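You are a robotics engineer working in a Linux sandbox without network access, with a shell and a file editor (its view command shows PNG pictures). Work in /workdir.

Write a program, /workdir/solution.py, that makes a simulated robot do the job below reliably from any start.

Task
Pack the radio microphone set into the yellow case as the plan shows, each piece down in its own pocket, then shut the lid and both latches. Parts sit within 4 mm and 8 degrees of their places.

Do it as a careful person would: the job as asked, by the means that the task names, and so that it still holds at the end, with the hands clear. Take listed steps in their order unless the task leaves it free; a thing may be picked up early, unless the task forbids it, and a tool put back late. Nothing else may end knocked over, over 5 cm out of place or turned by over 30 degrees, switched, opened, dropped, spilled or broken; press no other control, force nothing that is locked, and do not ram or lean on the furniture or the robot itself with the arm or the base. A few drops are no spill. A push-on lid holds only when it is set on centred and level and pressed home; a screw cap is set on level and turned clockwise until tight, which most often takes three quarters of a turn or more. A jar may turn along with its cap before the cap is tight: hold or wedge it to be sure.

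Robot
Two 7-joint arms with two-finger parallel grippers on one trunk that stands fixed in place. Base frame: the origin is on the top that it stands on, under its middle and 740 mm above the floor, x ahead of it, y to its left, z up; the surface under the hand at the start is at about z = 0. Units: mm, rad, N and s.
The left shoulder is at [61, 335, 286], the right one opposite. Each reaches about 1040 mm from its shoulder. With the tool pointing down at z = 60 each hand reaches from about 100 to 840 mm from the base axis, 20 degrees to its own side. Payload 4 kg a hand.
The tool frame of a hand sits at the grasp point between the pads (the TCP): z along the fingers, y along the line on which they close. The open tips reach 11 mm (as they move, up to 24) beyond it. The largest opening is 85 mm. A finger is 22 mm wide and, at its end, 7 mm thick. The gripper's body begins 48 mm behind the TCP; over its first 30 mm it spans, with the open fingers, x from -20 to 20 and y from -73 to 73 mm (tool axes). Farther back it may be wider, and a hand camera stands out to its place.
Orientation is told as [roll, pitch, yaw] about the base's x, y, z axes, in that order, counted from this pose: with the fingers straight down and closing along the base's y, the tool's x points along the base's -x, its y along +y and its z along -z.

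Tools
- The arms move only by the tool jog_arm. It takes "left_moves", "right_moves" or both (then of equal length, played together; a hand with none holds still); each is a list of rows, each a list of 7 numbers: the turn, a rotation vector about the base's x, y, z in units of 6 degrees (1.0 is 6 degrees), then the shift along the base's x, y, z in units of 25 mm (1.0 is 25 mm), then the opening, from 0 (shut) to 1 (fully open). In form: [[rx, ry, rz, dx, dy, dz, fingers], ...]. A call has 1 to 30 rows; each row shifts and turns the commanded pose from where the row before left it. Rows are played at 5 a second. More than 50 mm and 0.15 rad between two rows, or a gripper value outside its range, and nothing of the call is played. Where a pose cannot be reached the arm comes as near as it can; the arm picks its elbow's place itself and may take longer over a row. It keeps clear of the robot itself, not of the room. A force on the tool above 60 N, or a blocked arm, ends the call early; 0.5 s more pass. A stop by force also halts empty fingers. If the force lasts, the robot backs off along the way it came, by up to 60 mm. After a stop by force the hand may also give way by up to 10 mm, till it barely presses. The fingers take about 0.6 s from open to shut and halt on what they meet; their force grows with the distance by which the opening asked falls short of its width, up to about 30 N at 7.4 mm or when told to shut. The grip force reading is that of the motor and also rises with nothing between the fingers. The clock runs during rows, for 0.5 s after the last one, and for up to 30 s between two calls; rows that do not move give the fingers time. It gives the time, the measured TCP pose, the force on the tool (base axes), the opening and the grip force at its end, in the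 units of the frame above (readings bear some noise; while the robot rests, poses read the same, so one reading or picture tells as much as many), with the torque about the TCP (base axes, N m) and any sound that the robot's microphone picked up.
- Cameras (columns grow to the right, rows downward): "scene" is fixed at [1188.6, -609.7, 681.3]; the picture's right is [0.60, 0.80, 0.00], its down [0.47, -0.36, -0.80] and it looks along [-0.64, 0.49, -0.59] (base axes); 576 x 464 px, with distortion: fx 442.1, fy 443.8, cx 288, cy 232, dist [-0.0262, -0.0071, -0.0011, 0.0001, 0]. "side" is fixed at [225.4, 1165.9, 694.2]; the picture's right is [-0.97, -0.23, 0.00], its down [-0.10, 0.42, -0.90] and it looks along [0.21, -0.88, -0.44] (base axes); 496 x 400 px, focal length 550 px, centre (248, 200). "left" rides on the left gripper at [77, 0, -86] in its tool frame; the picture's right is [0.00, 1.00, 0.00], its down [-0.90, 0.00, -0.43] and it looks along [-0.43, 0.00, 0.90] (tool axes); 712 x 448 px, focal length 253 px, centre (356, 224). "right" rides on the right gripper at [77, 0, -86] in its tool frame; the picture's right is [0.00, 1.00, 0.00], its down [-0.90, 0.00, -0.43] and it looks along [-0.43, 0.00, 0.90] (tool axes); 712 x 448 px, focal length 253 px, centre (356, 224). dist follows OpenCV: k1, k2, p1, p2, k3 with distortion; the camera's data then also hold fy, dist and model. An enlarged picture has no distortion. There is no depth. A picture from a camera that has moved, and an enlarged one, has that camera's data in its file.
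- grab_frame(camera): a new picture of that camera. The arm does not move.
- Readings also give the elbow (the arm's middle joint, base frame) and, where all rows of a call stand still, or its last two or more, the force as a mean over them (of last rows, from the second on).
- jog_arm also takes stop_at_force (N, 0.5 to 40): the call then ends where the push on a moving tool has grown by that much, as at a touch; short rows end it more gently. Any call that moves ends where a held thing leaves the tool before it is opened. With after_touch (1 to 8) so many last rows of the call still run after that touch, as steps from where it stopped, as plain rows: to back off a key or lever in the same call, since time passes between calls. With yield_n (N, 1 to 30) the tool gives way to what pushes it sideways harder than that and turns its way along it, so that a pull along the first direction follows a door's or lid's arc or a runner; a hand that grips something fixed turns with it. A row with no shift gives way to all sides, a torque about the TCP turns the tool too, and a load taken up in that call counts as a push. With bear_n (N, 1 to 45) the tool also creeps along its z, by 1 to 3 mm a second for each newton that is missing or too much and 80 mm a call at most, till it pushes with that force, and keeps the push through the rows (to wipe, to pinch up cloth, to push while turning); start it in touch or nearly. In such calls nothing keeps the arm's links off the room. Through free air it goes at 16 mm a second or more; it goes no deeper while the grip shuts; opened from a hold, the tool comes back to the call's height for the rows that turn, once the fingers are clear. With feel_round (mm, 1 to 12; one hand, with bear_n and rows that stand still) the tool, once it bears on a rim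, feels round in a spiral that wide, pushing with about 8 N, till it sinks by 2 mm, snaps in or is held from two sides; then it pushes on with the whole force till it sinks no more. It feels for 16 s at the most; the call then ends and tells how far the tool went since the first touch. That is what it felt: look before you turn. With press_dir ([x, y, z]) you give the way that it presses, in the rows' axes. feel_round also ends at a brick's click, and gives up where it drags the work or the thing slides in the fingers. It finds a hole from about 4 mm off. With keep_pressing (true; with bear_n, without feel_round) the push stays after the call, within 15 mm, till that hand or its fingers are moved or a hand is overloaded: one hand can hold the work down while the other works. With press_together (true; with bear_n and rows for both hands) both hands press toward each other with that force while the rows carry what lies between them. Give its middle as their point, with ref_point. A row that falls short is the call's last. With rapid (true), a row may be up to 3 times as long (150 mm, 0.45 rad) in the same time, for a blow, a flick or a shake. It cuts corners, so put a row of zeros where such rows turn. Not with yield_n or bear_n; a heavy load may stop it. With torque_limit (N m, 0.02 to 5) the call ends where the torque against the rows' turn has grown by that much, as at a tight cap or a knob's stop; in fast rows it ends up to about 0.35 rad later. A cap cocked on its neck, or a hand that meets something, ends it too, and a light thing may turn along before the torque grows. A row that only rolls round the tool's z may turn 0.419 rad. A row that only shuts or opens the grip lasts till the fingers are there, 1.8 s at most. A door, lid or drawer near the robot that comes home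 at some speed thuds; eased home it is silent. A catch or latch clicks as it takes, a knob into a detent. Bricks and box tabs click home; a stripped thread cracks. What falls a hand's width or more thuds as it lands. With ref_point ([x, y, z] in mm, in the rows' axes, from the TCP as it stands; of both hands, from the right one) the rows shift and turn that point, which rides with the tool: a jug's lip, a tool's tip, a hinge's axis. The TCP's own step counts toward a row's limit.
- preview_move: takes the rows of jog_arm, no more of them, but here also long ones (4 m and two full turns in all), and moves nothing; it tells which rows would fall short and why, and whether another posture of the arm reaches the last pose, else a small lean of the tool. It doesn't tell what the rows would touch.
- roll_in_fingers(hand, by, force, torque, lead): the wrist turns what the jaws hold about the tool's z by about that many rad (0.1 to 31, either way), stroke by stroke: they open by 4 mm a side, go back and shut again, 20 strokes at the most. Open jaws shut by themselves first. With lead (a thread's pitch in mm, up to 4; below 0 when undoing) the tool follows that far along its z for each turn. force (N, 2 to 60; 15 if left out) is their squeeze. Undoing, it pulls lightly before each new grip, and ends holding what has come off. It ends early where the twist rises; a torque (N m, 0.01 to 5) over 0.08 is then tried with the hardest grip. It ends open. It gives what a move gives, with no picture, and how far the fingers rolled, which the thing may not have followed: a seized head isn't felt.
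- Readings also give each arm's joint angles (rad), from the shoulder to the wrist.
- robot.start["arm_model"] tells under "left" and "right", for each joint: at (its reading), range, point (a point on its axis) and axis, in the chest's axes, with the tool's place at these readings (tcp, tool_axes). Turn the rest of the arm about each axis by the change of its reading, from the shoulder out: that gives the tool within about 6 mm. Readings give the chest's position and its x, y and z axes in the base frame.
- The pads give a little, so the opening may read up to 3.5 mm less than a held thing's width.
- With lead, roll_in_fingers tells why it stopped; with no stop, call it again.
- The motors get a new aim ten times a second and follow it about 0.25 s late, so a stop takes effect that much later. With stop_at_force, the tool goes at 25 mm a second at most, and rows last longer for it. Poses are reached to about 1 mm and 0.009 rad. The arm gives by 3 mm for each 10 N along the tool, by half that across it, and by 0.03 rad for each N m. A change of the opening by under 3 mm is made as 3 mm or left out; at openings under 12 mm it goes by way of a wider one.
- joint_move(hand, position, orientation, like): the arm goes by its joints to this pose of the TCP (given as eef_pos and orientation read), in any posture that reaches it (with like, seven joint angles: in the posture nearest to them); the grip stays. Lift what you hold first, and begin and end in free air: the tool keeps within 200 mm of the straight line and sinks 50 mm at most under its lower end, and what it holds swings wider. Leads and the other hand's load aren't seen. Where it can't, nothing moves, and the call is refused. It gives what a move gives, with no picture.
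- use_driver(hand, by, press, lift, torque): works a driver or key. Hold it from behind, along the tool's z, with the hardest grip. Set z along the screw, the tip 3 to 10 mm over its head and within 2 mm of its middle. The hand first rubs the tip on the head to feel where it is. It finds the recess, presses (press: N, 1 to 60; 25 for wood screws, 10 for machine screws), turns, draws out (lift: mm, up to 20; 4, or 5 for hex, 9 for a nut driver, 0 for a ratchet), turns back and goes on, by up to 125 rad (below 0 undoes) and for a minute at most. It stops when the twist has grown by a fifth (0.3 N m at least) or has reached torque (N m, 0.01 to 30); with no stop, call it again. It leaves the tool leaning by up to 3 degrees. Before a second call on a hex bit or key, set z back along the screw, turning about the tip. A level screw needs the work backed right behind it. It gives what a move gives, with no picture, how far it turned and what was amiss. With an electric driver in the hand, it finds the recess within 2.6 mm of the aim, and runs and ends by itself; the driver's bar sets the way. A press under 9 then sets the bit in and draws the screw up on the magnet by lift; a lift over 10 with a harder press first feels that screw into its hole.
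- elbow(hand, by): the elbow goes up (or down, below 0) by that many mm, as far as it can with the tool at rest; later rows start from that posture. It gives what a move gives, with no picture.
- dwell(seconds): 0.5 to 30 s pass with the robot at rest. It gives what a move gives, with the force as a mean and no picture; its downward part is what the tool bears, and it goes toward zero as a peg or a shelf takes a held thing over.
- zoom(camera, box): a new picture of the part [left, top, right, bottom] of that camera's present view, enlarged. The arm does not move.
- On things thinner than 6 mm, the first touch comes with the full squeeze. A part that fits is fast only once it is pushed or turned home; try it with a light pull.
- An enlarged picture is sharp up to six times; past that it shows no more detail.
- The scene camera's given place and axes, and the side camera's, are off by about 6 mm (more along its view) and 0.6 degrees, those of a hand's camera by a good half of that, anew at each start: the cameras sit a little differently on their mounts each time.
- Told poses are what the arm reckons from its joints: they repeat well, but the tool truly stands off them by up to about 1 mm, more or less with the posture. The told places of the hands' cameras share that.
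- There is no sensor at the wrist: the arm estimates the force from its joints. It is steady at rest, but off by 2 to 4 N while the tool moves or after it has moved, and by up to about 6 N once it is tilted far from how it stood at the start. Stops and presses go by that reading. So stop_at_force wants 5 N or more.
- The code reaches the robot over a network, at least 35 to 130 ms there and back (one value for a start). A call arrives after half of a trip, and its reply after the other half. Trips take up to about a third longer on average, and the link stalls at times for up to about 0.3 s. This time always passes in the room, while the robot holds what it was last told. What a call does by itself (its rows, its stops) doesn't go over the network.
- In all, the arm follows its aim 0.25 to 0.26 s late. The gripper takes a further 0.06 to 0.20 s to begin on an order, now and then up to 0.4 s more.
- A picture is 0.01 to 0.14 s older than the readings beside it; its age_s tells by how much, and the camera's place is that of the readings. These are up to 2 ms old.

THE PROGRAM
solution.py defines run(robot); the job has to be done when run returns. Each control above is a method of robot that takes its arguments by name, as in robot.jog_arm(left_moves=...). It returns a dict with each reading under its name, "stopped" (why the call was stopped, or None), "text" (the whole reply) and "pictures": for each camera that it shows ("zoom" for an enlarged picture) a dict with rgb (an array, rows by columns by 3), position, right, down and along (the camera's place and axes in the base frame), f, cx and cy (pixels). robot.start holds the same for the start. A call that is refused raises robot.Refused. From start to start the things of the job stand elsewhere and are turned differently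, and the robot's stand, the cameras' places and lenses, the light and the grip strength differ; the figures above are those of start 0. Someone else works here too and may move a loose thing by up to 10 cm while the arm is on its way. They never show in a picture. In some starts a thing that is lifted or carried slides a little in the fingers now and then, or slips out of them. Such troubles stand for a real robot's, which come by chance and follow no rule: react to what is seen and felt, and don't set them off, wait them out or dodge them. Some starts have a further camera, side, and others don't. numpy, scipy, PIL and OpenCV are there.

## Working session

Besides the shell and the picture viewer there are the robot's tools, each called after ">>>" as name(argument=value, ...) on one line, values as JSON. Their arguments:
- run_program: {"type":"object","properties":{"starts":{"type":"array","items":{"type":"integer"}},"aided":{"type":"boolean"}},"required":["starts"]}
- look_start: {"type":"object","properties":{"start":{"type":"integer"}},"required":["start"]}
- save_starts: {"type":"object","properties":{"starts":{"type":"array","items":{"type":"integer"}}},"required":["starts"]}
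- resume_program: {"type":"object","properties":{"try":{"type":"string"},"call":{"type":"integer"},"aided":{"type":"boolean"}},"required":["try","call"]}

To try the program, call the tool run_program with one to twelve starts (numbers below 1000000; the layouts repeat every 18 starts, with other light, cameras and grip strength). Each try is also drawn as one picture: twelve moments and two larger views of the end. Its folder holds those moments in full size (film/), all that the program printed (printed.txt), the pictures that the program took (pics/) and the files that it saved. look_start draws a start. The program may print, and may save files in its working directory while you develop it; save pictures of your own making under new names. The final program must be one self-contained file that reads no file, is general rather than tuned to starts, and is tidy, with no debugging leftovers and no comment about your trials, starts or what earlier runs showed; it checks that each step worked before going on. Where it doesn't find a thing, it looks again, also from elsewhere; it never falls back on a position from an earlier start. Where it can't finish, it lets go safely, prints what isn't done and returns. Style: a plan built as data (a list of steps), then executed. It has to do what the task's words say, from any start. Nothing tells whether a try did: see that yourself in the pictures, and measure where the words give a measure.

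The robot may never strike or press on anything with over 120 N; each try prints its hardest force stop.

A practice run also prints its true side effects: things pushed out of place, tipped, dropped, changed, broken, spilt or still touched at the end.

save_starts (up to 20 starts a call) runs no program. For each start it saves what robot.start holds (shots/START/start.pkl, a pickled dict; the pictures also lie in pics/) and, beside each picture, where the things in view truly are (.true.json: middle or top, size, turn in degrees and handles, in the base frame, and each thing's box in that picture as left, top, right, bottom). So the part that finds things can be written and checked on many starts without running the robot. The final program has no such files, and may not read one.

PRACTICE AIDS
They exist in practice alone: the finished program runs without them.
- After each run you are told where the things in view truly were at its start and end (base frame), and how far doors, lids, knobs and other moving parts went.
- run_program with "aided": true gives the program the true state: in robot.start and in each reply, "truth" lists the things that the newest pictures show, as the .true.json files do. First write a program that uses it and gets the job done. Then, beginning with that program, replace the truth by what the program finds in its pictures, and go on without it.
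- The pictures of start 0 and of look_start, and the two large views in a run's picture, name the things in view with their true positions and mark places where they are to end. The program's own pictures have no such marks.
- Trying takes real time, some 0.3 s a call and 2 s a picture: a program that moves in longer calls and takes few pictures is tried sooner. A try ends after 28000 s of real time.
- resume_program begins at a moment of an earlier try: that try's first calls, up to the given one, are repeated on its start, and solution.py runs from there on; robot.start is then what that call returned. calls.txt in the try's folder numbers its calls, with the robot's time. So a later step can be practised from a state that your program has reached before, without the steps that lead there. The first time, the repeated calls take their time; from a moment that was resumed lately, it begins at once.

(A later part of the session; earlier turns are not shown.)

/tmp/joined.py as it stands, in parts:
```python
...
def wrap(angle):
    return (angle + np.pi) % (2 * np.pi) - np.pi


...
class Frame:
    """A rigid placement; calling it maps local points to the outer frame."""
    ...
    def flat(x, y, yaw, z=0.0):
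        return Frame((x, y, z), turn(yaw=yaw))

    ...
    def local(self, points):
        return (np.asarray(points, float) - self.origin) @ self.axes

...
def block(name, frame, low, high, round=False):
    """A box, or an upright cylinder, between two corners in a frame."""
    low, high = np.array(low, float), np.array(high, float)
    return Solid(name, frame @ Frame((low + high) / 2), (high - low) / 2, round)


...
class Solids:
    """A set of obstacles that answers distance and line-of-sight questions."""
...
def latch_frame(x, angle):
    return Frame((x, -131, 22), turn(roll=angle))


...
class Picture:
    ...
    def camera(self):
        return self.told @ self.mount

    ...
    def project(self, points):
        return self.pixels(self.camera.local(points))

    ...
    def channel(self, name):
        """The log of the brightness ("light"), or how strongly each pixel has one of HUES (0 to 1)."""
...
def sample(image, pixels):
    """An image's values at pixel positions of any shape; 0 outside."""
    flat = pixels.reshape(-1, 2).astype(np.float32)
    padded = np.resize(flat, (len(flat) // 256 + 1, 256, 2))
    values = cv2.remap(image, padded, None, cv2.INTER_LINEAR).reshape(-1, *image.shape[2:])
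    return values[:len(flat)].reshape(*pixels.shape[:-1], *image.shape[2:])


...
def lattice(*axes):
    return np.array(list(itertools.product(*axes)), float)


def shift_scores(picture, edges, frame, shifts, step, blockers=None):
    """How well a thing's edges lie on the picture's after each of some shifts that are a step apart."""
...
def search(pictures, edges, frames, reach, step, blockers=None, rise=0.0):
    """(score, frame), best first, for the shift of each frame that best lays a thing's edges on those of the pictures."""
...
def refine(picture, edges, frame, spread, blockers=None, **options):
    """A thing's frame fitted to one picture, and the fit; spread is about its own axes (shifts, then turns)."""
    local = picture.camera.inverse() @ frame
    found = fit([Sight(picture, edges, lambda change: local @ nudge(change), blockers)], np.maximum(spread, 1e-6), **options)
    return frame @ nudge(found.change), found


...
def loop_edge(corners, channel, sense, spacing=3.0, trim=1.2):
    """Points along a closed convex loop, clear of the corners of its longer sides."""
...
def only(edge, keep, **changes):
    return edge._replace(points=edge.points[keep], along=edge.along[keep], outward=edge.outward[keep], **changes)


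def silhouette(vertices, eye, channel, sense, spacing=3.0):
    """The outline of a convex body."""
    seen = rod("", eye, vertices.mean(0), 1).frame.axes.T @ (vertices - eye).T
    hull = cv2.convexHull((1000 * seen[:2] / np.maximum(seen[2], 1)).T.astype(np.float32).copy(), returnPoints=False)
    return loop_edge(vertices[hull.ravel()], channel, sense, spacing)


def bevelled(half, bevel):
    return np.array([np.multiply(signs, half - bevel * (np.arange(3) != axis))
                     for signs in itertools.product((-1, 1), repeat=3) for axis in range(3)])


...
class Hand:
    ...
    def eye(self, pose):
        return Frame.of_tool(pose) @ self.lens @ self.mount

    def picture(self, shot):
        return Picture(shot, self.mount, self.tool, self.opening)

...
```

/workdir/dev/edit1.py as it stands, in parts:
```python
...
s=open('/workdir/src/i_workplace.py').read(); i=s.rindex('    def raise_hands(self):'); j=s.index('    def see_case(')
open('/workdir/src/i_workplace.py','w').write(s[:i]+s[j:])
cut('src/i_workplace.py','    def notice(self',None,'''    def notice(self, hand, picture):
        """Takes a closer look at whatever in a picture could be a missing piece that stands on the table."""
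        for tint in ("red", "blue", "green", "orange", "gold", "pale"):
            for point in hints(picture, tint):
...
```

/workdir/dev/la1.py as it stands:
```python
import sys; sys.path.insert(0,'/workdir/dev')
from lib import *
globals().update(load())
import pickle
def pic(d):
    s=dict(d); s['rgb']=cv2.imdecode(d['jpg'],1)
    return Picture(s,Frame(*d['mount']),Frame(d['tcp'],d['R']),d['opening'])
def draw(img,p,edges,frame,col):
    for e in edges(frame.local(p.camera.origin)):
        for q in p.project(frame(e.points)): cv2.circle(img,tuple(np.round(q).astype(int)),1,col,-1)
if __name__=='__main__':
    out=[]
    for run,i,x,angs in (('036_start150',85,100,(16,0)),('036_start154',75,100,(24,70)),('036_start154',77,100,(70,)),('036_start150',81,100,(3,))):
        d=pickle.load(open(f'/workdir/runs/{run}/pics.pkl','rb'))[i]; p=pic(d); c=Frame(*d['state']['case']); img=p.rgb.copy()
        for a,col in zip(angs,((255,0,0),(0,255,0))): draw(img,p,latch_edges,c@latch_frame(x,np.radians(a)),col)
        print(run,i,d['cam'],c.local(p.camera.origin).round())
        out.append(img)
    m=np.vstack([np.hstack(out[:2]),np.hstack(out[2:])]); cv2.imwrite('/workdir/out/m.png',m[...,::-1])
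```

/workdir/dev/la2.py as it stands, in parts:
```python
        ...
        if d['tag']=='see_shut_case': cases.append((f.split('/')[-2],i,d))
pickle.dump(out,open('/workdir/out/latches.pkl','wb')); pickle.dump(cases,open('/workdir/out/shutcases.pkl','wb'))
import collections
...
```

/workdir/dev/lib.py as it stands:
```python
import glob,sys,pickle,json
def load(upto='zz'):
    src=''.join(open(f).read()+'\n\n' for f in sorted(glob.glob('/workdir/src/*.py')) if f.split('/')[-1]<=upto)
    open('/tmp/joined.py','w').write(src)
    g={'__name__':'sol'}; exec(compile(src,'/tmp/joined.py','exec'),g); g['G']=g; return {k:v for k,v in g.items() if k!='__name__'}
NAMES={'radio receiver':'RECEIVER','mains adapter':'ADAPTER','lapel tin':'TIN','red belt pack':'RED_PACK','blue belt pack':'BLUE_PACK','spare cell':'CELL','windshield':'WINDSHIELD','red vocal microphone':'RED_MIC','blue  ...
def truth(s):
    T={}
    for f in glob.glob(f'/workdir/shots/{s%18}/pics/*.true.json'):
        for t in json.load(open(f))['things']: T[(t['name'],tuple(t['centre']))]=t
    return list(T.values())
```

```bash
cd /workdir/dev; sed -n 1,60p ../src/f_outlines.py; cat > la3.py <<'E'
from la1 import *
L=pickle.load(open('/workdir/out/latches.pkl','rb'))
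A=np.radians(range(-3,74))
def curve0(picture,case,x):
    shifts, top = np.outer(np.arange(-4, 5), case.axes[:, 0]), lattice((-10, 0, 10), range(-24, 3, 2), [60])
    def score(frame):
        return shift_scores(picture, latch_edges, frame, shifts, 1.5).max() - sample(picture.channel("yellow"), picture.project(frame(top))).mean()
    return np.array([score(case@latch_frame(x,a)) for a in A])
def report(curve):
    res=[]
    for run,i,x,st,sc,ang,d in L:
        p=pic(d); c=Frame(*d['state']['case']); s=curve(p,c,x); deg=np.degrees(A)
        good=(deg>58) if st=='open' else (deg<9)
        bad=(deg<52) if st=='open' else (deg>13)
        res.append((s[good].max()-s[bad].max(),run,i,st,round(deg[s.argmax()]),round(s.max(),2),round(deg[bad][s[bad].argmax()])))
    res.sort()
    for r in res[:14]: print(f'{r[0]:.3f}',*r[1:])
    for st in('open','raised','shut'): print(st,np.percentile([r[0] for r in res if r[3]==st],[0,5,25,50]).round(2),'best',np.percentile([r[5] for r in res if r[3]==st],[0,5,50]).round(2),sorted(Counter(r[4] for r in res if r[3]==st).items()))
if __name__=='__main__': report(curve0)
E
time python la3.py
```

```text
# ---------------------------------------------------------------- how the things look

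def loop_edge(corners, channel, sense, spacing=3.0, trim=1.2):
    """Points along a closed convex loop, clear of the corners of its longer sides."""
    corners = np.array(corners, float)
    points, along = [], []
    for a, b in zip(corners, np.roll(corners, -1, axis=0)):
        length = np.linalg.norm(b - a)
        if length > 1:
            count = max(int((length - 2 * trim) / spacing), 1)
            points.append(a + np.outer(trim + (np.arange(count) + 0.5) / count * (length - 2 * trim), (b - a) / length))
            along.append(np.tile((b - a) / length, (count, 1)))
    points = np.concatenate(points)
    return Edge(points, np.concatenate(along), unit(points - corners.mean(0)), channel, sense)


def only(edge, keep, **changes):
    return edge._replace(points=edge.points[keep], along=edge.along[keep], outward=edge.outward[keep], **changes)


def silhouette(vertices, eye, channel, sense, spacing=3.0):
    """The outline of a convex body."""
    seen = rod("", eye, vertices.mean(0), 1).frame.axes.T @ (vertices - eye).T
    hull = cv2.convexHull((1000 * seen[:2] / np.maximum(seen[2], 1)).T.astype(np.float32).copy(), returnPoints=False)
    return loop_edge(vertices[hull.ravel()], channel, sense, spacing)


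def bevelled(half, bevel):
    return np.array([np.multiply(signs, half - bevel * (np.arange(3) != axis))
                     for signs in itertools.product((-1, 1), repeat=3) for axis in range(3)])


def lathed(profile):
    """Vertices of a body of revolution from (z, radius) pairs."""
    return np.concatenate([circle(0, 0, z, radius) for z, radius in profile])


WINDSHIELD_SHAPE = lathed([(-30, 18.9), (-27, 21), (11, 21), (21.8, 18), (28.3, 10.6), (30, 0.5)])
TIN_SHAPE = lathed([(-26, 20.5), (18, 21), (26, 21)])
MIC_BODY = lathed([(-82.3, MIC_RADIUS), (49, MIC_RADIUS)])[:, [2, 0, 1]]
MIC_TAIL = lathed([(-101, MIC_RADIUS), (-82.3, MIC_RADIUS)])[:, [2, 0, 1]]
MIC_HEAD = lathed([(61, 20), (84, 20), (93.5, 17), (99.5, 10), (101, 0.5)])[:, [2, 0, 1]]
MIC_RING = np.concatenate([circle(0, 0, x, 24, 6) for x in (49, 61)])[:, [2, 0, 1]]


def mic_edges(kind, eye):
    body = silhouette(MIC_BODY, eye, kind.tint, 1)
    clear = ~Solids([rod("", (49, 0, 0), (61, 0, 0), 21)]).hide(eye, body.points, spare=0.5)
    edges = [only(body, clear & (np.abs(body.along[:, 0]) > 0.9))]
    for x, side in ((-82.3, -1), (49, 1)):
        rim = loop_edge(circle(0, 0, x, MIC_RADIUS)[:, [2, 0, 1]], kind.tint, 1)
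        facing = (unit(eye - rim.points) * rim.outward).sum(1) > 0.25
        if side < 0 or eye[0] < 47:
            edges.append(only(rim._replace(outward=np.tile([side, 0.0, 0.0], (len(rim.points), 1))), facing))
    if eye[0] > 51:
        ring = loop_edge(MIC_RING[:6], kind.tint, -1, spacing=2.0)
        reach = (ring.points - eye) * ((ring.points[:, 2:] - 12) / (eye[2] - ring.points[:, 2:])) + ring.points
        edges.append(only(ring, (ring.points[:, 2] > 12) & (np.abs(reach[:, 1]) < 9)))
    ring, tail, head = (silhouette(shape, eye, "light", sense, 2.0) for shape, sense in ((MIC_RING, -1), (MIC_TAIL, -1), (MIC_HEAD, 0)))
    return edges + [only(ring, np.abs(ring.points[:, 1]) > 19), only(tail, tail.points[:, 0] < -85), only(head, head.points[:, 0] > 86)]
-0.440 029_start111 84 raised 12 0.78 14
-0.409 029_start112 76 raised 19 0.79 19
-0.053 036_start150 85 shut 16 0.65 16
-0.041 036_start154 75 open 24 0.63 24
0.010 036_start154 77 open 71 0.6 12
0.024 027_start112 164 open 72 0.62 10
0.035 036_start154 72 raised 7 0.59 15
0.042 036_start158 147 open 72 0.6 13
0.051 024_start45 84 open 71 0.59 24
0.056 029_start117 75 shut 0 0.6 16
0.058 024_start36 90 open 69 0.62 29
0.059 024_start0 93 open 72 0.6 32
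0.061 027_start112 160 open 73 0.61 27
0.083 029_start117 73 open 73 0.63 22
open [-0.04  0.04  0.09  0.16] best [0.57 0.58 0.7 ] [(24, 1), (60, 1), (62, 1), (67, 5), (68, 16), (69, 8), (70, 7), (71, 7), (72, 4), (73, 3)]
raised [-0.44  0.07  0.22  0.3 ] best [0.59 0.63 0.73] [(2, 3), (3, 14), (4, 16), (5, 9), (6, 3), (7, 4), (11, 1), (12, 1), (19, 1)]
shut [-0.05  0.19  0.25  0.3 ] best [0.6  0.66 0.72] [(-3, 6), (-2, 15), (-1, 11), (0, 21), (1, 38), (2, 12), (3, 3), (4, 1), (16, 1)]
real	0m31.541s
user	0m31.437s
sys	0m0.359s
```

```bash
cd /workdir/dev; cat > la4.py <<'E'
from la3 import *
def edges2(eye):
    tab = silhouette(bevelled(np.array([15, 8, 2.2]), 0.8) + (0, -20.5, 57), eye, "light", 0, 2.0)
    hook = silhouette(bevelled(np.array([18, 8, 2.2]), 0.8) + (0, -3.5, 59.5), eye, "light", 0, 2.0)
    return [only(tab, tab.points[:, 1] < -15), only(hook, hook.points[:, 1] > -9)]
def sides(eye):
    e=loop_edge([(-17.5,-9,12),(17.5,-9,12),(17.5,-9,48),(-17.5,-9,48)],'light',0,2.0)
    return [only(e,np.abs(e.points[:,0])>17.4)]
if __name__=='__main__':
    out=[]
    for k,(run,i,x,st,sc,ang,d) in enumerate(L):
        if (run,i) in (('036_start154',77),('027_start112',164),('036_start158',147),('024_start45',84),('029_start111',84),('029_start112',76),('029_start117',75),('036_start154',72),('024_start36',90)):
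            p=pic(d); c=Frame(*d['state']['case']); img=p.rgb.copy(); f=c@latch_frame(x,np.radians(70 if st=='open' else ang))
            draw(img,p,edges2,f,(255,0,0)); draw(img,p,sides,f,(0,255,0)); u,v=p.project(f((0,-10,45))).astype(int); u=np.clip(u,200,512); v=np.clip(v,150,298)
            img=img[v-150:v+150,u-200:u+200].copy(); cv2.putText(img,f'{run} {i} {st} {ang}',(5,15),0,.5,(255,255,255)); out.append(img)
    cv2.imwrite('/workdir/out/m.png',np.vstack([np.hstack(out[i:i+3]) for i in (0,3,6)])[...,::-1])
E
python la4.py
```

```text
(no output)
```

View /workdir/out/m.png

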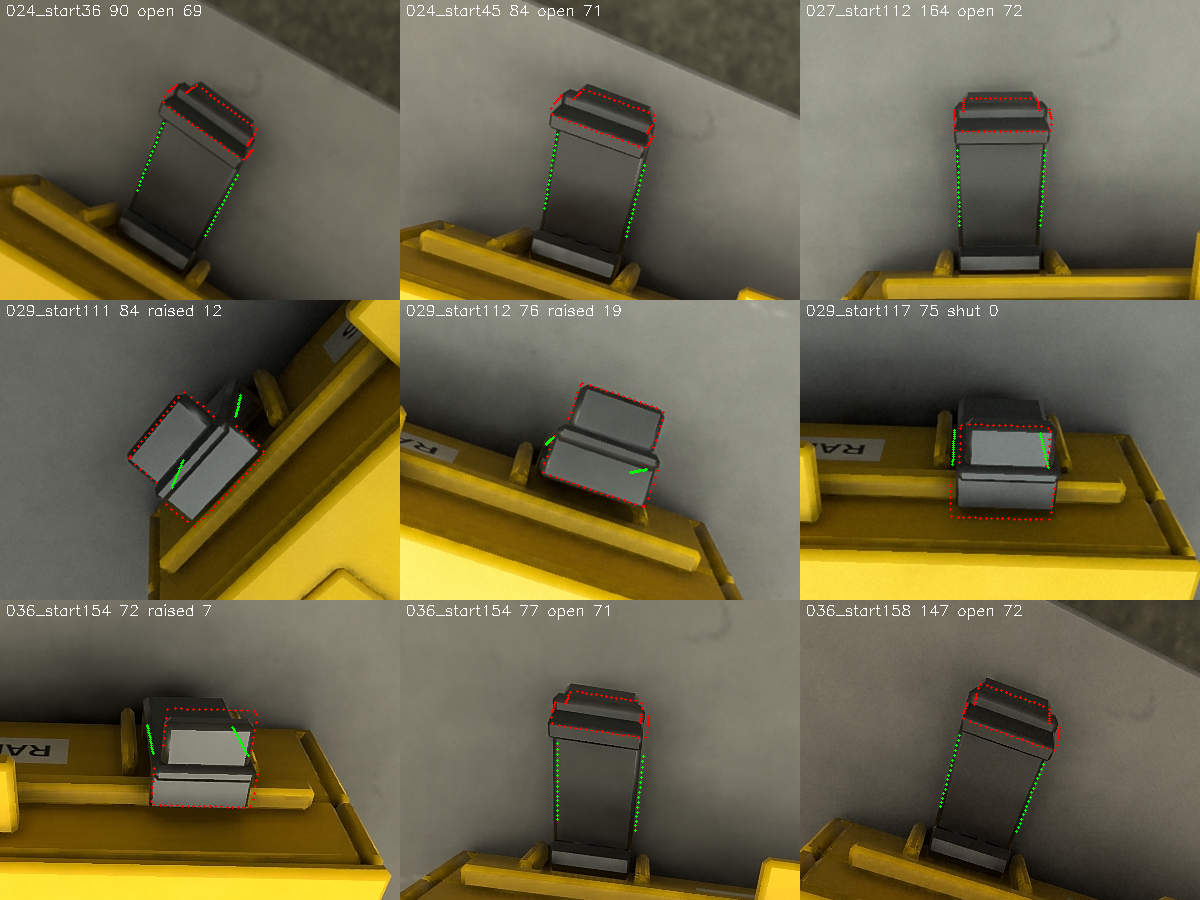

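```bash
cd /workdir/dev; cat > la5.py <<'E'
from la4 import *
import sys
def mk(tab_y=-20.5,tab_h=8,hook_y=-3.5,hook_h=8,use_sides=True,ledge=0.0,hook_t=2.2,hook_z=59.5):
    TAB=bevelled(np.array([15, tab_h, 2.2]), 0.8) + (0, tab_y, 57); HOOK=bevelled(np.array([18, hook_h, hook_t]), 0.8) + (0, hook_y, hook_z)
    body=loop_edge([(-18,-9,12),(18,-9,12),(18,-9,48),(-18,-9,48)],'light',0,2.0)
    def edges(eye):
        tab,hook=(silhouette(s,eye,'light',0,2.0) for s in (TAB,HOOK))
        out=[only(tab, tab.points[:, 1] < -15), only(hook, hook.points[:, 1] > -9)]
        if use_sides and eye[1]>0.5*eye[2]: out.append(only(body,np.abs(body.points[:,0])>17.9))
        return out
    hide=Solids([block('',Frame(),(-18,-28,55),(18,hook_y+hook_h,62))])
    def curve(picture,case,x):
        shifts, top = np.outer(np.arange(-4, 5), case.axes[:, 0]), lattice((-10, 0, 10), range(-24, 3, 2), [60])
        led=case(lattice(x+np.array([-8,0,8]),[-132,-129],[77])); yl=sample(picture.channel('yellow'),picture.project(led))
        def score(frame):
            s=shift_scores(picture, edges, frame, shifts, 1.5).max() - sample(picture.channel("yellow"), picture.project(frame(top))).mean()
            if ledge: s-=ledge*np.mean(~hide.hide(frame.local(picture.camera.origin),frame.local(led))*(1-yl))
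            return s
        return np.array([score(case@latch_frame(x,a)) for a in A])
    return curve
L[:]=[l for l in L if (l[0],l[1]) not in (('029_start111',84),('029_start112',76))]
if __name__=='__main__':
    k=eval('dict(%s)'%sys.argv[1]); print(k); report(mk(**k))
E
nproc; for a in "use_sides=True" "ledge=.3" "ledge=.3,hook_h=7,hook_y=-4.5" "ledge=.3,tab_h=7,tab_y=-19.5" "ledge=.3,hook_t=4,hook_z=57.7"; do (python la5.py "$a" > /tmp/o_$RANDOM.txt &) ; done; sleep 100; for f in /tmp/o_*.txt; do head -6 $f; tail -3 $f; done; rm /tmp/o_*.txt
```

```text
2
{'use_sides': True}
-0.053 036_start150 85 shut 16 0.65 16
0.035 036_start154 72 raised 7 0.59 15
0.056 029_start117 75 shut 0 0.6 16
0.067 036_start154 75 open 72 0.7 24
0.090 031_start114 102 raised 4 0.61 14
open [0.07 0.11 0.15 0.19] best [0.63 0.66 0.73] [(60, 1), (61, 1), (62, 1), (66, 4), (67, 5), (68, 8), (69, 13), (70, 8), (71, 3), (72, 7), (73, 2)]
raised [0.04 0.14 0.25 0.3 ] best [0.59 0.62 0.73] [(2, 3), (3, 14), (4, 16), (5, 9), (6, 3), (7, 4), (11, 1)]
shut [-0.05  0.19  0.25  0.3 ] best [0.6  0.66 0.72] [(-3, 6), (-2, 15), (-1, 11), (0, 21), (1, 38), (2, 12), (3, 3), (4, 1), (16, 1)]
{'ledge': 0.3, 'hook_t': 4, 'hook_z': 57.7}
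0.035 036_start154 75 open 70 0.58 24
0.048 036_start150 79 open 71 0.52 39
0.052 031_start122 91 open 69 0.62 13
0.055 024_start52 81 open 69 0.58 30
0.055 027_start112 160 open 72 0.54 47
open [0.03 0.05 0.09 0.13] best [0.51 0.54 0.61] [(64, 2), (65, 2), (66, 4), (67, 9), (68, 8), (69, 9), (70, 5), (71, 5), (72, 2), (73, 7)]
raised [0.28 0.32 0.43 0.47] best [0.59 0.6  0.72] [(1, 1), (2, 4), (3, 15), (4, 18), (5, 9), (6, 1), (7, 1), (11, 1)]
shut [0.26 0.48 0.53 0.59] best [0.6  0.65 0.72] [(-3, 6), (-2, 16), (-1, 11), (0, 20), (1, 38), (2, 14), (3, 3)]
{'ledge': 0.3, 'hook_h': 7, 'hook_y': -4.5}
0.078 036_start154 75 open 71 0.62 22
0.098 027_start112 164 open 69 0.64 9
0.121 036_start150 79 open 70 0.6 39
0.125 036_start154 77 open 69 0.63 10
0.136 024_start45 84 open 69 0.63 38
open [0.08 0.12 0.17 0.2 ] best [0.57 0.6  0.67] [(58, 1), (64, 1), (65, 5), (66, 9), (67, 12), (68, 10), (69, 7), (70, 2), (71, 4), (72, 1), (73, 1)]
raised [0.24 0.3  0.42 0.47] best [0.58 0.6  0.71] [(1, 1), (2, 2), (3, 29), (4, 15), (5, 1), (6, 1), (10, 1)]
shut [0.26 0.5  0.6  0.66] best [0.62 0.65 0.76] [(-3, 4), (-2, 5), (-1, 23), (0, 47), (1, 25), (2, 4)]
{'ledge': 0.3}
0.067 036_start154 75 open 72 0.63 24
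0.102 027_start112 160 open 72 0.58 47
0.109 027_start112 164 open 72 0.65 10
0.112 036_start154 77 open 70 0.63 12
0.121 036_start150 79 open 71 0.6 39
open [0.07 0.11 0.15 0.19] best [0.56 0.58 0.67] [(60, 1), (61, 1), (62, 1), (66, 4), (67, 5), (68, 8), (69, 13), (70, 8), (71, 3), (72, 7), (73, 2)]
raised [0.26 0.32 0.43 0.48] best [0.58 0.6  0.72] [(1, 1), (2, 8), (3, 16), (4, 15), (5, 7), (6, 1), (7, 1), (11, 1)]
shut [0.25 0.49 0.55 0.6 ] best [0.6  0.66 0.72] [(-3, 6), (-2, 15), (-1, 11), (0, 22), (1, 38), (2, 13), (3, 3)]
{'ledge': 0.3, 'tab_h': 7, 'tab_y': -19.5}
0.063 031_start122 91 open 70 0.64 13
0.067 024_start52 77 open 69 0.64 11
0.068 036_start148 87 open 68 0.67 12
0.086 036_start154 77 open 70 0.63 10
0.095 027_start112 160 open 72 0.57 43
open [0.06 0.08 0.12 0.16] best [0.53 0.56 0.64] [(61, 1), (62, 1), (65, 1), (66, 4), (67, 5), (68, 6), (69, 6), (70, 14), (71, 6), (72, 7), (73, 2)]
raised [0.1  0.3  0.43 0.48] best [0.57 0.64 0.73] [(2, 1), (3, 13), (4, 9), (5, 18), (6, 7), (7, 1), (12, 1)]
shut [0.26 0.51 0.58 0.63] best [0.66 0.7  0.76] [(-2, 2), (-1, 7), (0, 6), (1, 29), (2, 38), (3, 24), (4, 2)]
```

```bash
cd /workdir/dev; cat > la6.py <<'E'
from la1 import *
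C=pickle.load(open('/workdir/out/shutcases.pkl','rb'))
res=[]
for run,i,d in C:
    p=pic(d); c=Frame(*d['state']['case'])
    frames = [c @ Frame.flat(0, 0, yaw) for yaw in np.radians(np.arange(-6, 7, 2))]
    s0,f0 = search([p], shut_case_edges, frames, 24, 4)[0]
    f, found = refine(p, shut_case_edges, f0, (4, 4, 0, 0, 0, 0.03))
    res.append((found.support,found.count,run,i,c.local(f.origin)[:2].round(1),round(np.degrees(wrap(f.yaw-c.yaw)),1),round(s0,2),p,f,c))
res.sort(key=lambda r:r[0])
for r in res[:12]: print(round(r[0],2),*r[1:7],r[9].local(r[7].camera.origin).round())
out=[]
for r in res[:4]:
    img=r[7].rgb.copy(); draw(img,r[7],shut_case_edges,r[8],(255,0,0)); draw(img,r[7],shut_case_edges,r[9],(0,255,0)); out.append(img)
cv2.imwrite('/workdir/out/m.png',np.vstack([np.hstack(out[:2]),np.hstack(out[2:])])[...,::-1])
print(np.percentile([np.linalg.norm(r[4]) for r in res],[50,90,95,99]))
E
python la6.py
```

```text
0.4 139 036_start149 75 [-0.8  0.7] -0.3 0.16 [ 36. -90. 477.]
0.53 139 036_start149 87 [ 2.  -1.9] -0.1 0.19 [ 14. -95. 458.]
0.88 171 036_start159 70 [-0.9 -0.4] -0.1 0.75 [ -91. -141.  431.]
0.89 135 036_start149 81 [-0.7  0.2] 0.0 0.45 [-135.   67.  439.]
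0.89 171 036_start150 82 [ 1.  -0.1] -0.0 0.9 [ -66. -141.  430.]
0.92 159 029_start113 74 [-0.8  0.7] 0.0 0.9 [ -12. -136.  410.]
0.93 155 029_start112 74 [0.8 0.5] 0.1 0.87 [-17. 154. 455.]
0.95 88 036_start159 81 [ 0.6 -0. ] -0.0 0.77 [-53.  22. 424.]
0.96 93 036_start149 77 [ 0.4 -0.2] -0.1 0.34 [-32.  26. 423.]
0.96 138 036_start151 104 [-0.4 -1.7] -0.0 0.9 [-87. -96. 475.]
0.96 139 024_start36 84 [ 0.5 -0.7] -0.0 0.92 [-26. -97. 439.]
0.96 140 036_start157 104 [-0.  -1.8] -0.1 0.68 [-35. -84. 461.]
[1.1        2.64007576 3.24499615 6.15128643]
```

View /workdir/out/m.png

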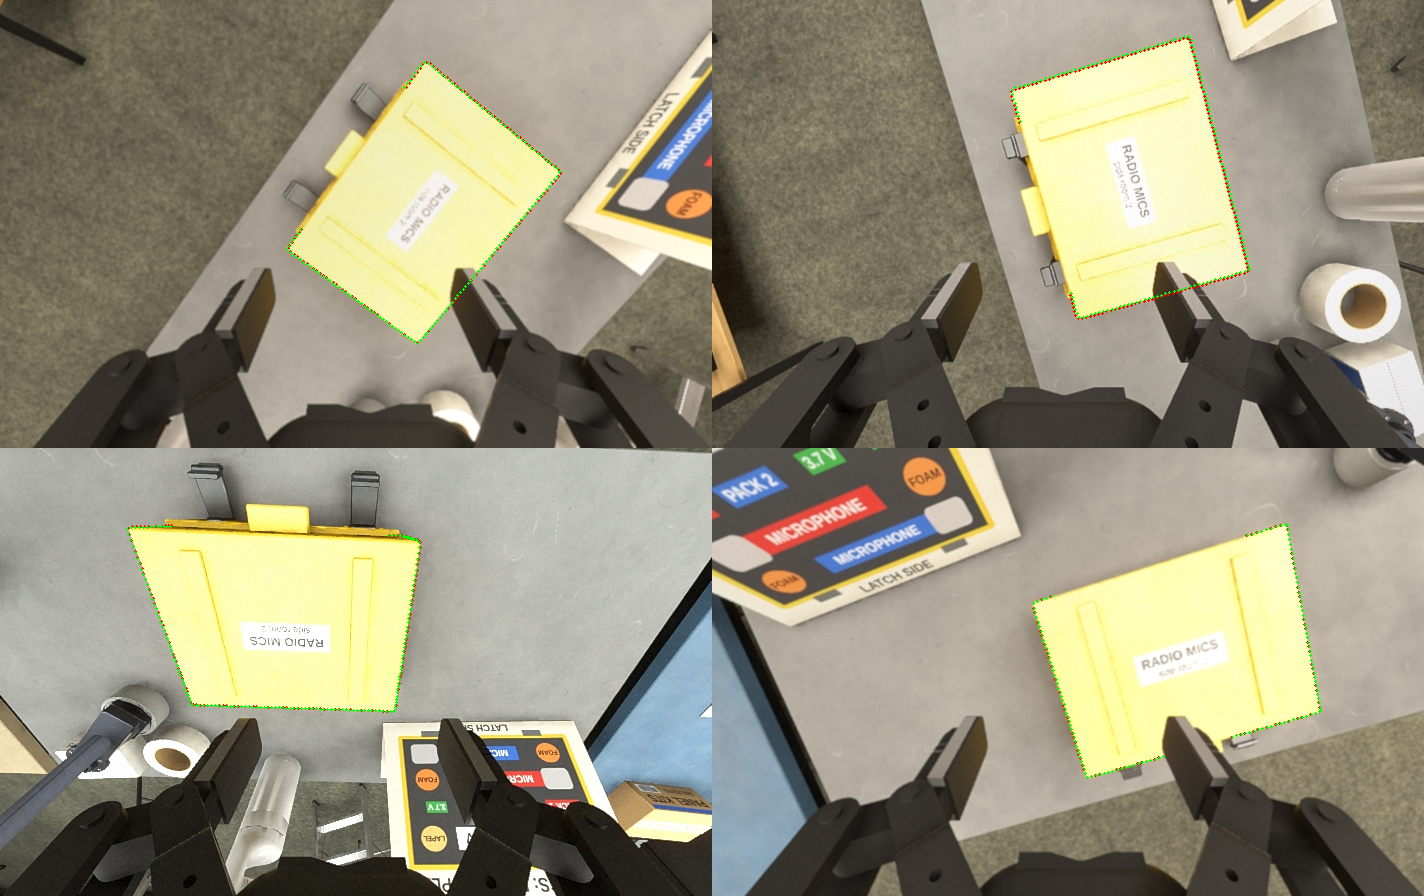

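```bash
cd /workdir/runs; echo click y; grep -h "push_home latch True" 0[23]*/log.txt | awk '{print $NF}' | sort -n | tr '\n' ' '; echo; echo lid; for f in 0[23]*/log.txt; do grep -B2 "swing_lid" $f | grep -h "feel" | awk '{print $5}'; done | sort -n | tr '\n' ' '; echo; grep -h "HEARD" 0[23]*/log.txt | awk '{print $4,$5,$6}' | sort | uniq -c; grep -n "def hide" -A16 ../src/a_geometry.py; sed -n 1,58p ../src/b_things.py | grep -n "LID\|LATCH"
```

```text
click y
-174.1 -173.5 -173.3 -173.3 -173.2 -172.8 -172.5 -172.5 -172.5 -172.5 -172.3 -172.2 -172.0 -172.0 -171.6 -171.6 -171.6 -171.5 -171.4 -171.4 -171.3 -171.2 -171.2 -171.1 -171.1 -171.1 -171.0 -171.0 -171.0 -170.9 -170.8 -170.6 -170.6 -170.5 -170.3 -170.3 -170.3 -170.2 -170.1 -170.1 -170.0 -170.0 -169.9 -169.6 -169.6 -169.4 -169.3 -168.9 -168.8 -168.6 -168.6 -167.9 
lid
0.1 0.1 0.1 0.3 0.3 0.3 0.3 0.3 0.5 0.5 0.5 0.5 0.5 0.5 0.5 0.5 0.6 0.7 0.7 0.8 0.8 0.8 0.9 0.9 0.9 1.0 1.0 1.0 1.3 1.3 1.4 7.8 7.8 8.0 8.0 8.2 8.2 8.2 8.4 8.5 8.6 8.6 8.8 8.8 8.8 8.9 8.9 9.0 9.0 9.0 9.1 9.1 9.1 9.2 9.2 9.2 9.2 9.3 9.3 9.3 9.3 9.3 9.4 9.5 9.5 9.5 9.7 10.0 10.2 17.5 
     75 click  
      6 thud  
137:    def hide(self, eye, points, spare=1.5):
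138-        """Which points are out of sight from the eye."""
139-        start = np.einsum("mi,mij->mj", eye - self.centre, self.axes)
140-        way = np.einsum("ni,mij->nmj", points - eye, self.axes) + 1e-9
141-        one, two = (-self.half - start) / way, (self.half - start) / way
142-        enter, leave = np.minimum(one, two).max(2), np.maximum(one, two).min(2)
143-        limit = 1 - spare / np.linalg.norm(points - eye, axis=1)
144-        return ((enter < leave) & (leave > 0) & (enter < limit[:, None])).any(1)
145-
146-
147-def tip_reach(opening):
148-    """How far the finger tips reach beyond the TCP at an opening."""
149-    return np.sqrt(57.5 ** 2 - (opening / 2 - 5.7) ** 2) - 33.0
150-
151-
152-def chain(a, b, radius, count):
153-    return np.c_[np.linspace(a, b, count), np.full(count, radius)]
6:LID_OPEN, LATCH_OPEN = np.radians(100), np.radians(70)
7:LID_DEPTH = 48.0
8:LATCHES = {"left": -100.0, "right": 100.0}     # where they sit along the front
```

```bash
cd /workdir/runs; grep -n "park a hand\|no clear way" -B8 -A6 036_start151/log.txt | cut -c1-150 | head -50; sed -n '/^715 /,/^728 /p;/^72[0-2] /p' 036_start150/moves.txt | cut -c1-200 | head; grep "push_home" 036_start150/moves.txt | sed -n 14,36p | cut -c1-160
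```

```text
715 1120.2 jog_arm left 2 pos [457.3 107.3  78. ] err [10.8 13.   1.1] open 0.0 F [18.6, 16.3, -0.5] {} None ['push_home']
716 1121.2 jog_arm left 2 pos [457.3 107.2  78. ] err [13.  15.   1.1] open 0.0 F [21.0, 18.7, -0.5] {} None ['push_home']
717 1122.2 jog_arm left 2 pos [457.2 107.3  78. ] err [15.  17.2  1.1] open 0.0 F [25.7, 21.9, -0.4] {} None ['push_home']
718 1123.2 jog_arm left 2 pos [457.2 107.3  78.1] err [17.2 19.3  1.2] open 0.0 F [28.1, 24.2, -0.5] {} None ['push_home']
719 1124.1 jog_arm left 2 pos [457.1 107.3  78.1] err [19.2 21.4  1.2] open 0.0 F [30.8, 28.0, -0.4] {} None ['push_home']
720 1125.1 jog_arm left 2 pos [453.2 106.8  78.5] err [17.5 23.   1.6] open 0.0 F [29.5, 29.7, -0.1] {} None ['push_home']
720 1125.1 jog_arm left 2 pos [453.2 106.8  78.5] err [17.5 23.   1.6] open 0.0 F [29.5, 29.7, -0.1] {} None ['push_home']
721 1127.3 jog_arm left 2 pos [439.8  98.   78.4] err [ 6.2 16.3  1.5] open 0.0 F [1.7, 2.7, -0.1] {} stopped in row 2 (right hand): the held thing left the tool; the commanded pose is now the measure
721 1127.3 jog_arm left 2 pos [439.8  98.   78.4] err [ 6.2 16.3  1.5] open 0.0 F [1.7, 2.7, -0.1] {} stopped in row 2 (right hand): the held thing left the tool; the commanded pose is now the measure
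722 1128.2 jog_arm left 2 pos [439.7  98.   78.5] err [2.  2.1 0.1] open 0.0 F [5.8, 5.2, -0.3] {} None ['push_home']
655 1030.9 jog_arm left 2 pos [456.7 108.4  80.3] err [4.4 5.7 2.7] open 0.0 F [9.0, 7.2, 1.6] {} None ['push_home']
707 1112.5 jog_arm left 4 pos [463.9 112.5  77.4] err [0.2 1.5 0.5] open 0.0 F [-0.2, 0.2, 0.5] {} None ['push_home']
708 1113.5 jog_arm left 2 pos [461.8 110.8  77.9] err [0.3 1.9 1. ] open 0.0 F [-0.1, -0.7, 0.1] {} None ['push_home']
709 1114.4 jog_arm left 2 pos [459.6 109.   77.7] err [0.2 2.2 0.8] open 0.0 F [-1.2, 0.4, -0.2] {} None ['push_home']
710 1115.4 jog_arm left 2 pos [457.6 107.4  77.9] err [0.4 2.7 1. ] open 0.0 F [0.2, 1.4, -0.4] {} None ['push_home']
711 1116.4 jog_arm left 2 pos [457.5 107.3  77.9] err [2.4 4.7 1. ] open 0.0 F [4.1, 3.6, -0.4] {} None ['push_home']
712 1117.3 jog_arm left 2 pos [457.5 107.3  77.9] err [4.6 6.7 1. ] open 0.0 F [7.0, 7.4, -0.4] {} None ['push_home']
713 1118.3 jog_arm left 2 pos [457.4 107.3  78. ] err [6.6 8.8 1.1] open 0.0 F [11.1, 9.2, -0.4] {} None ['push_home']
714 1119.3 jog_arm left 2 pos [457.4 107.3  78. ] err [ 8.8 10.9  1.1] open 0.0 F [13.9, 13.0, -0.4] {} None ['push_home']
715 1120.2 jog_arm left 2 pos [457.3 107.3  78. ] err [10.8 13.   1.1] open 0.0 F [18.6, 16.3, -0.5] {} None ['push_home']
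716 1121.2 jog_arm left 2 pos [457.3 107.2  78. ] err [13.  15.   1.1] open 0.0 F [21.0, 18.7, -0.5] {} None ['push_home']
717 1122.2 jog_arm left 2 pos [457.2 107.3  78. ] err [15.  17.2  1.1] open 0.0 F [25.7, 21.9, -0.4] {} None ['push_home']
718 1123.2 jog_arm left 2 pos [457.2 107.3  78.1] err [17.2 19.3  1.2] open 0.0 F [28.1, 24.2, -0.5] {} None ['push_home']
719 1124.1 jog_arm left 2 pos [457.1 107.3  78.1] err [19.2 21.4  1.2] open 0.0 F [30.8, 28.0, -0.4] {} None ['push_home']
720 1125.1 jog_arm left 2 pos [453.2 106.8  78.5] err [17.5 23.   1.6] open 0.0 F [29.5, 29.7, -0.1] {} None ['push_home']
721 1127.3 jog_arm left 2 pos [439.8  98.   78.4] err [ 6.2 16.3  1.5] open 0.0 F [1.7, 2.7, -0.1] {} stopped in row 2 (right hand): the held thing left the too
722 1128.2 jog_arm left 2 pos [439.7  98.   78.5] err [2.  2.1 0.1] open 0.0 F [5.8, 5.2, -0.3] {} None ['push_home']
723 1129.2 jog_arm left 2 pos [439.6  97.9  78.5] err [4.1 4.1 0.1] open 0.0 F [8.3, 7.5, -0.3] {} None ['push_home']
724 1130.2 jog_arm left 2 pos [439.6  97.9  78.5] err [6.2 6.2 0.1] open 0.0 F [11.0, 11.2, -0.3] {} None ['push_home']
725 1131.1 jog_arm left 2 pos [439.5  97.9  78.5] err [8.3 8.3 0.1] open 0.0 F [15.0, 12.8, -0.3] {} None ['push_home']
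726 1132.1 jog_arm left 2 pos [438.6  97.7  78.6] err [ 9.5 10.2  0.2] open 0.0 F [16.5, 15.6, -0.7] {} None ['push_home']
727 1133.1 jog_arm left 2 pos [432.2  94.6  78.9] err [5.3 9.2 0.5] open 0.0 F [9.3, 13.7, 0.5] {} None ['push_home']
768 1195.5 jog_arm left 4 pos [437.7 101.9  78.5] err [ 0.1  1.2 -0.3] open 0.0 F [-0.4, -0.1, -1.6] {} None ['push_home']
```

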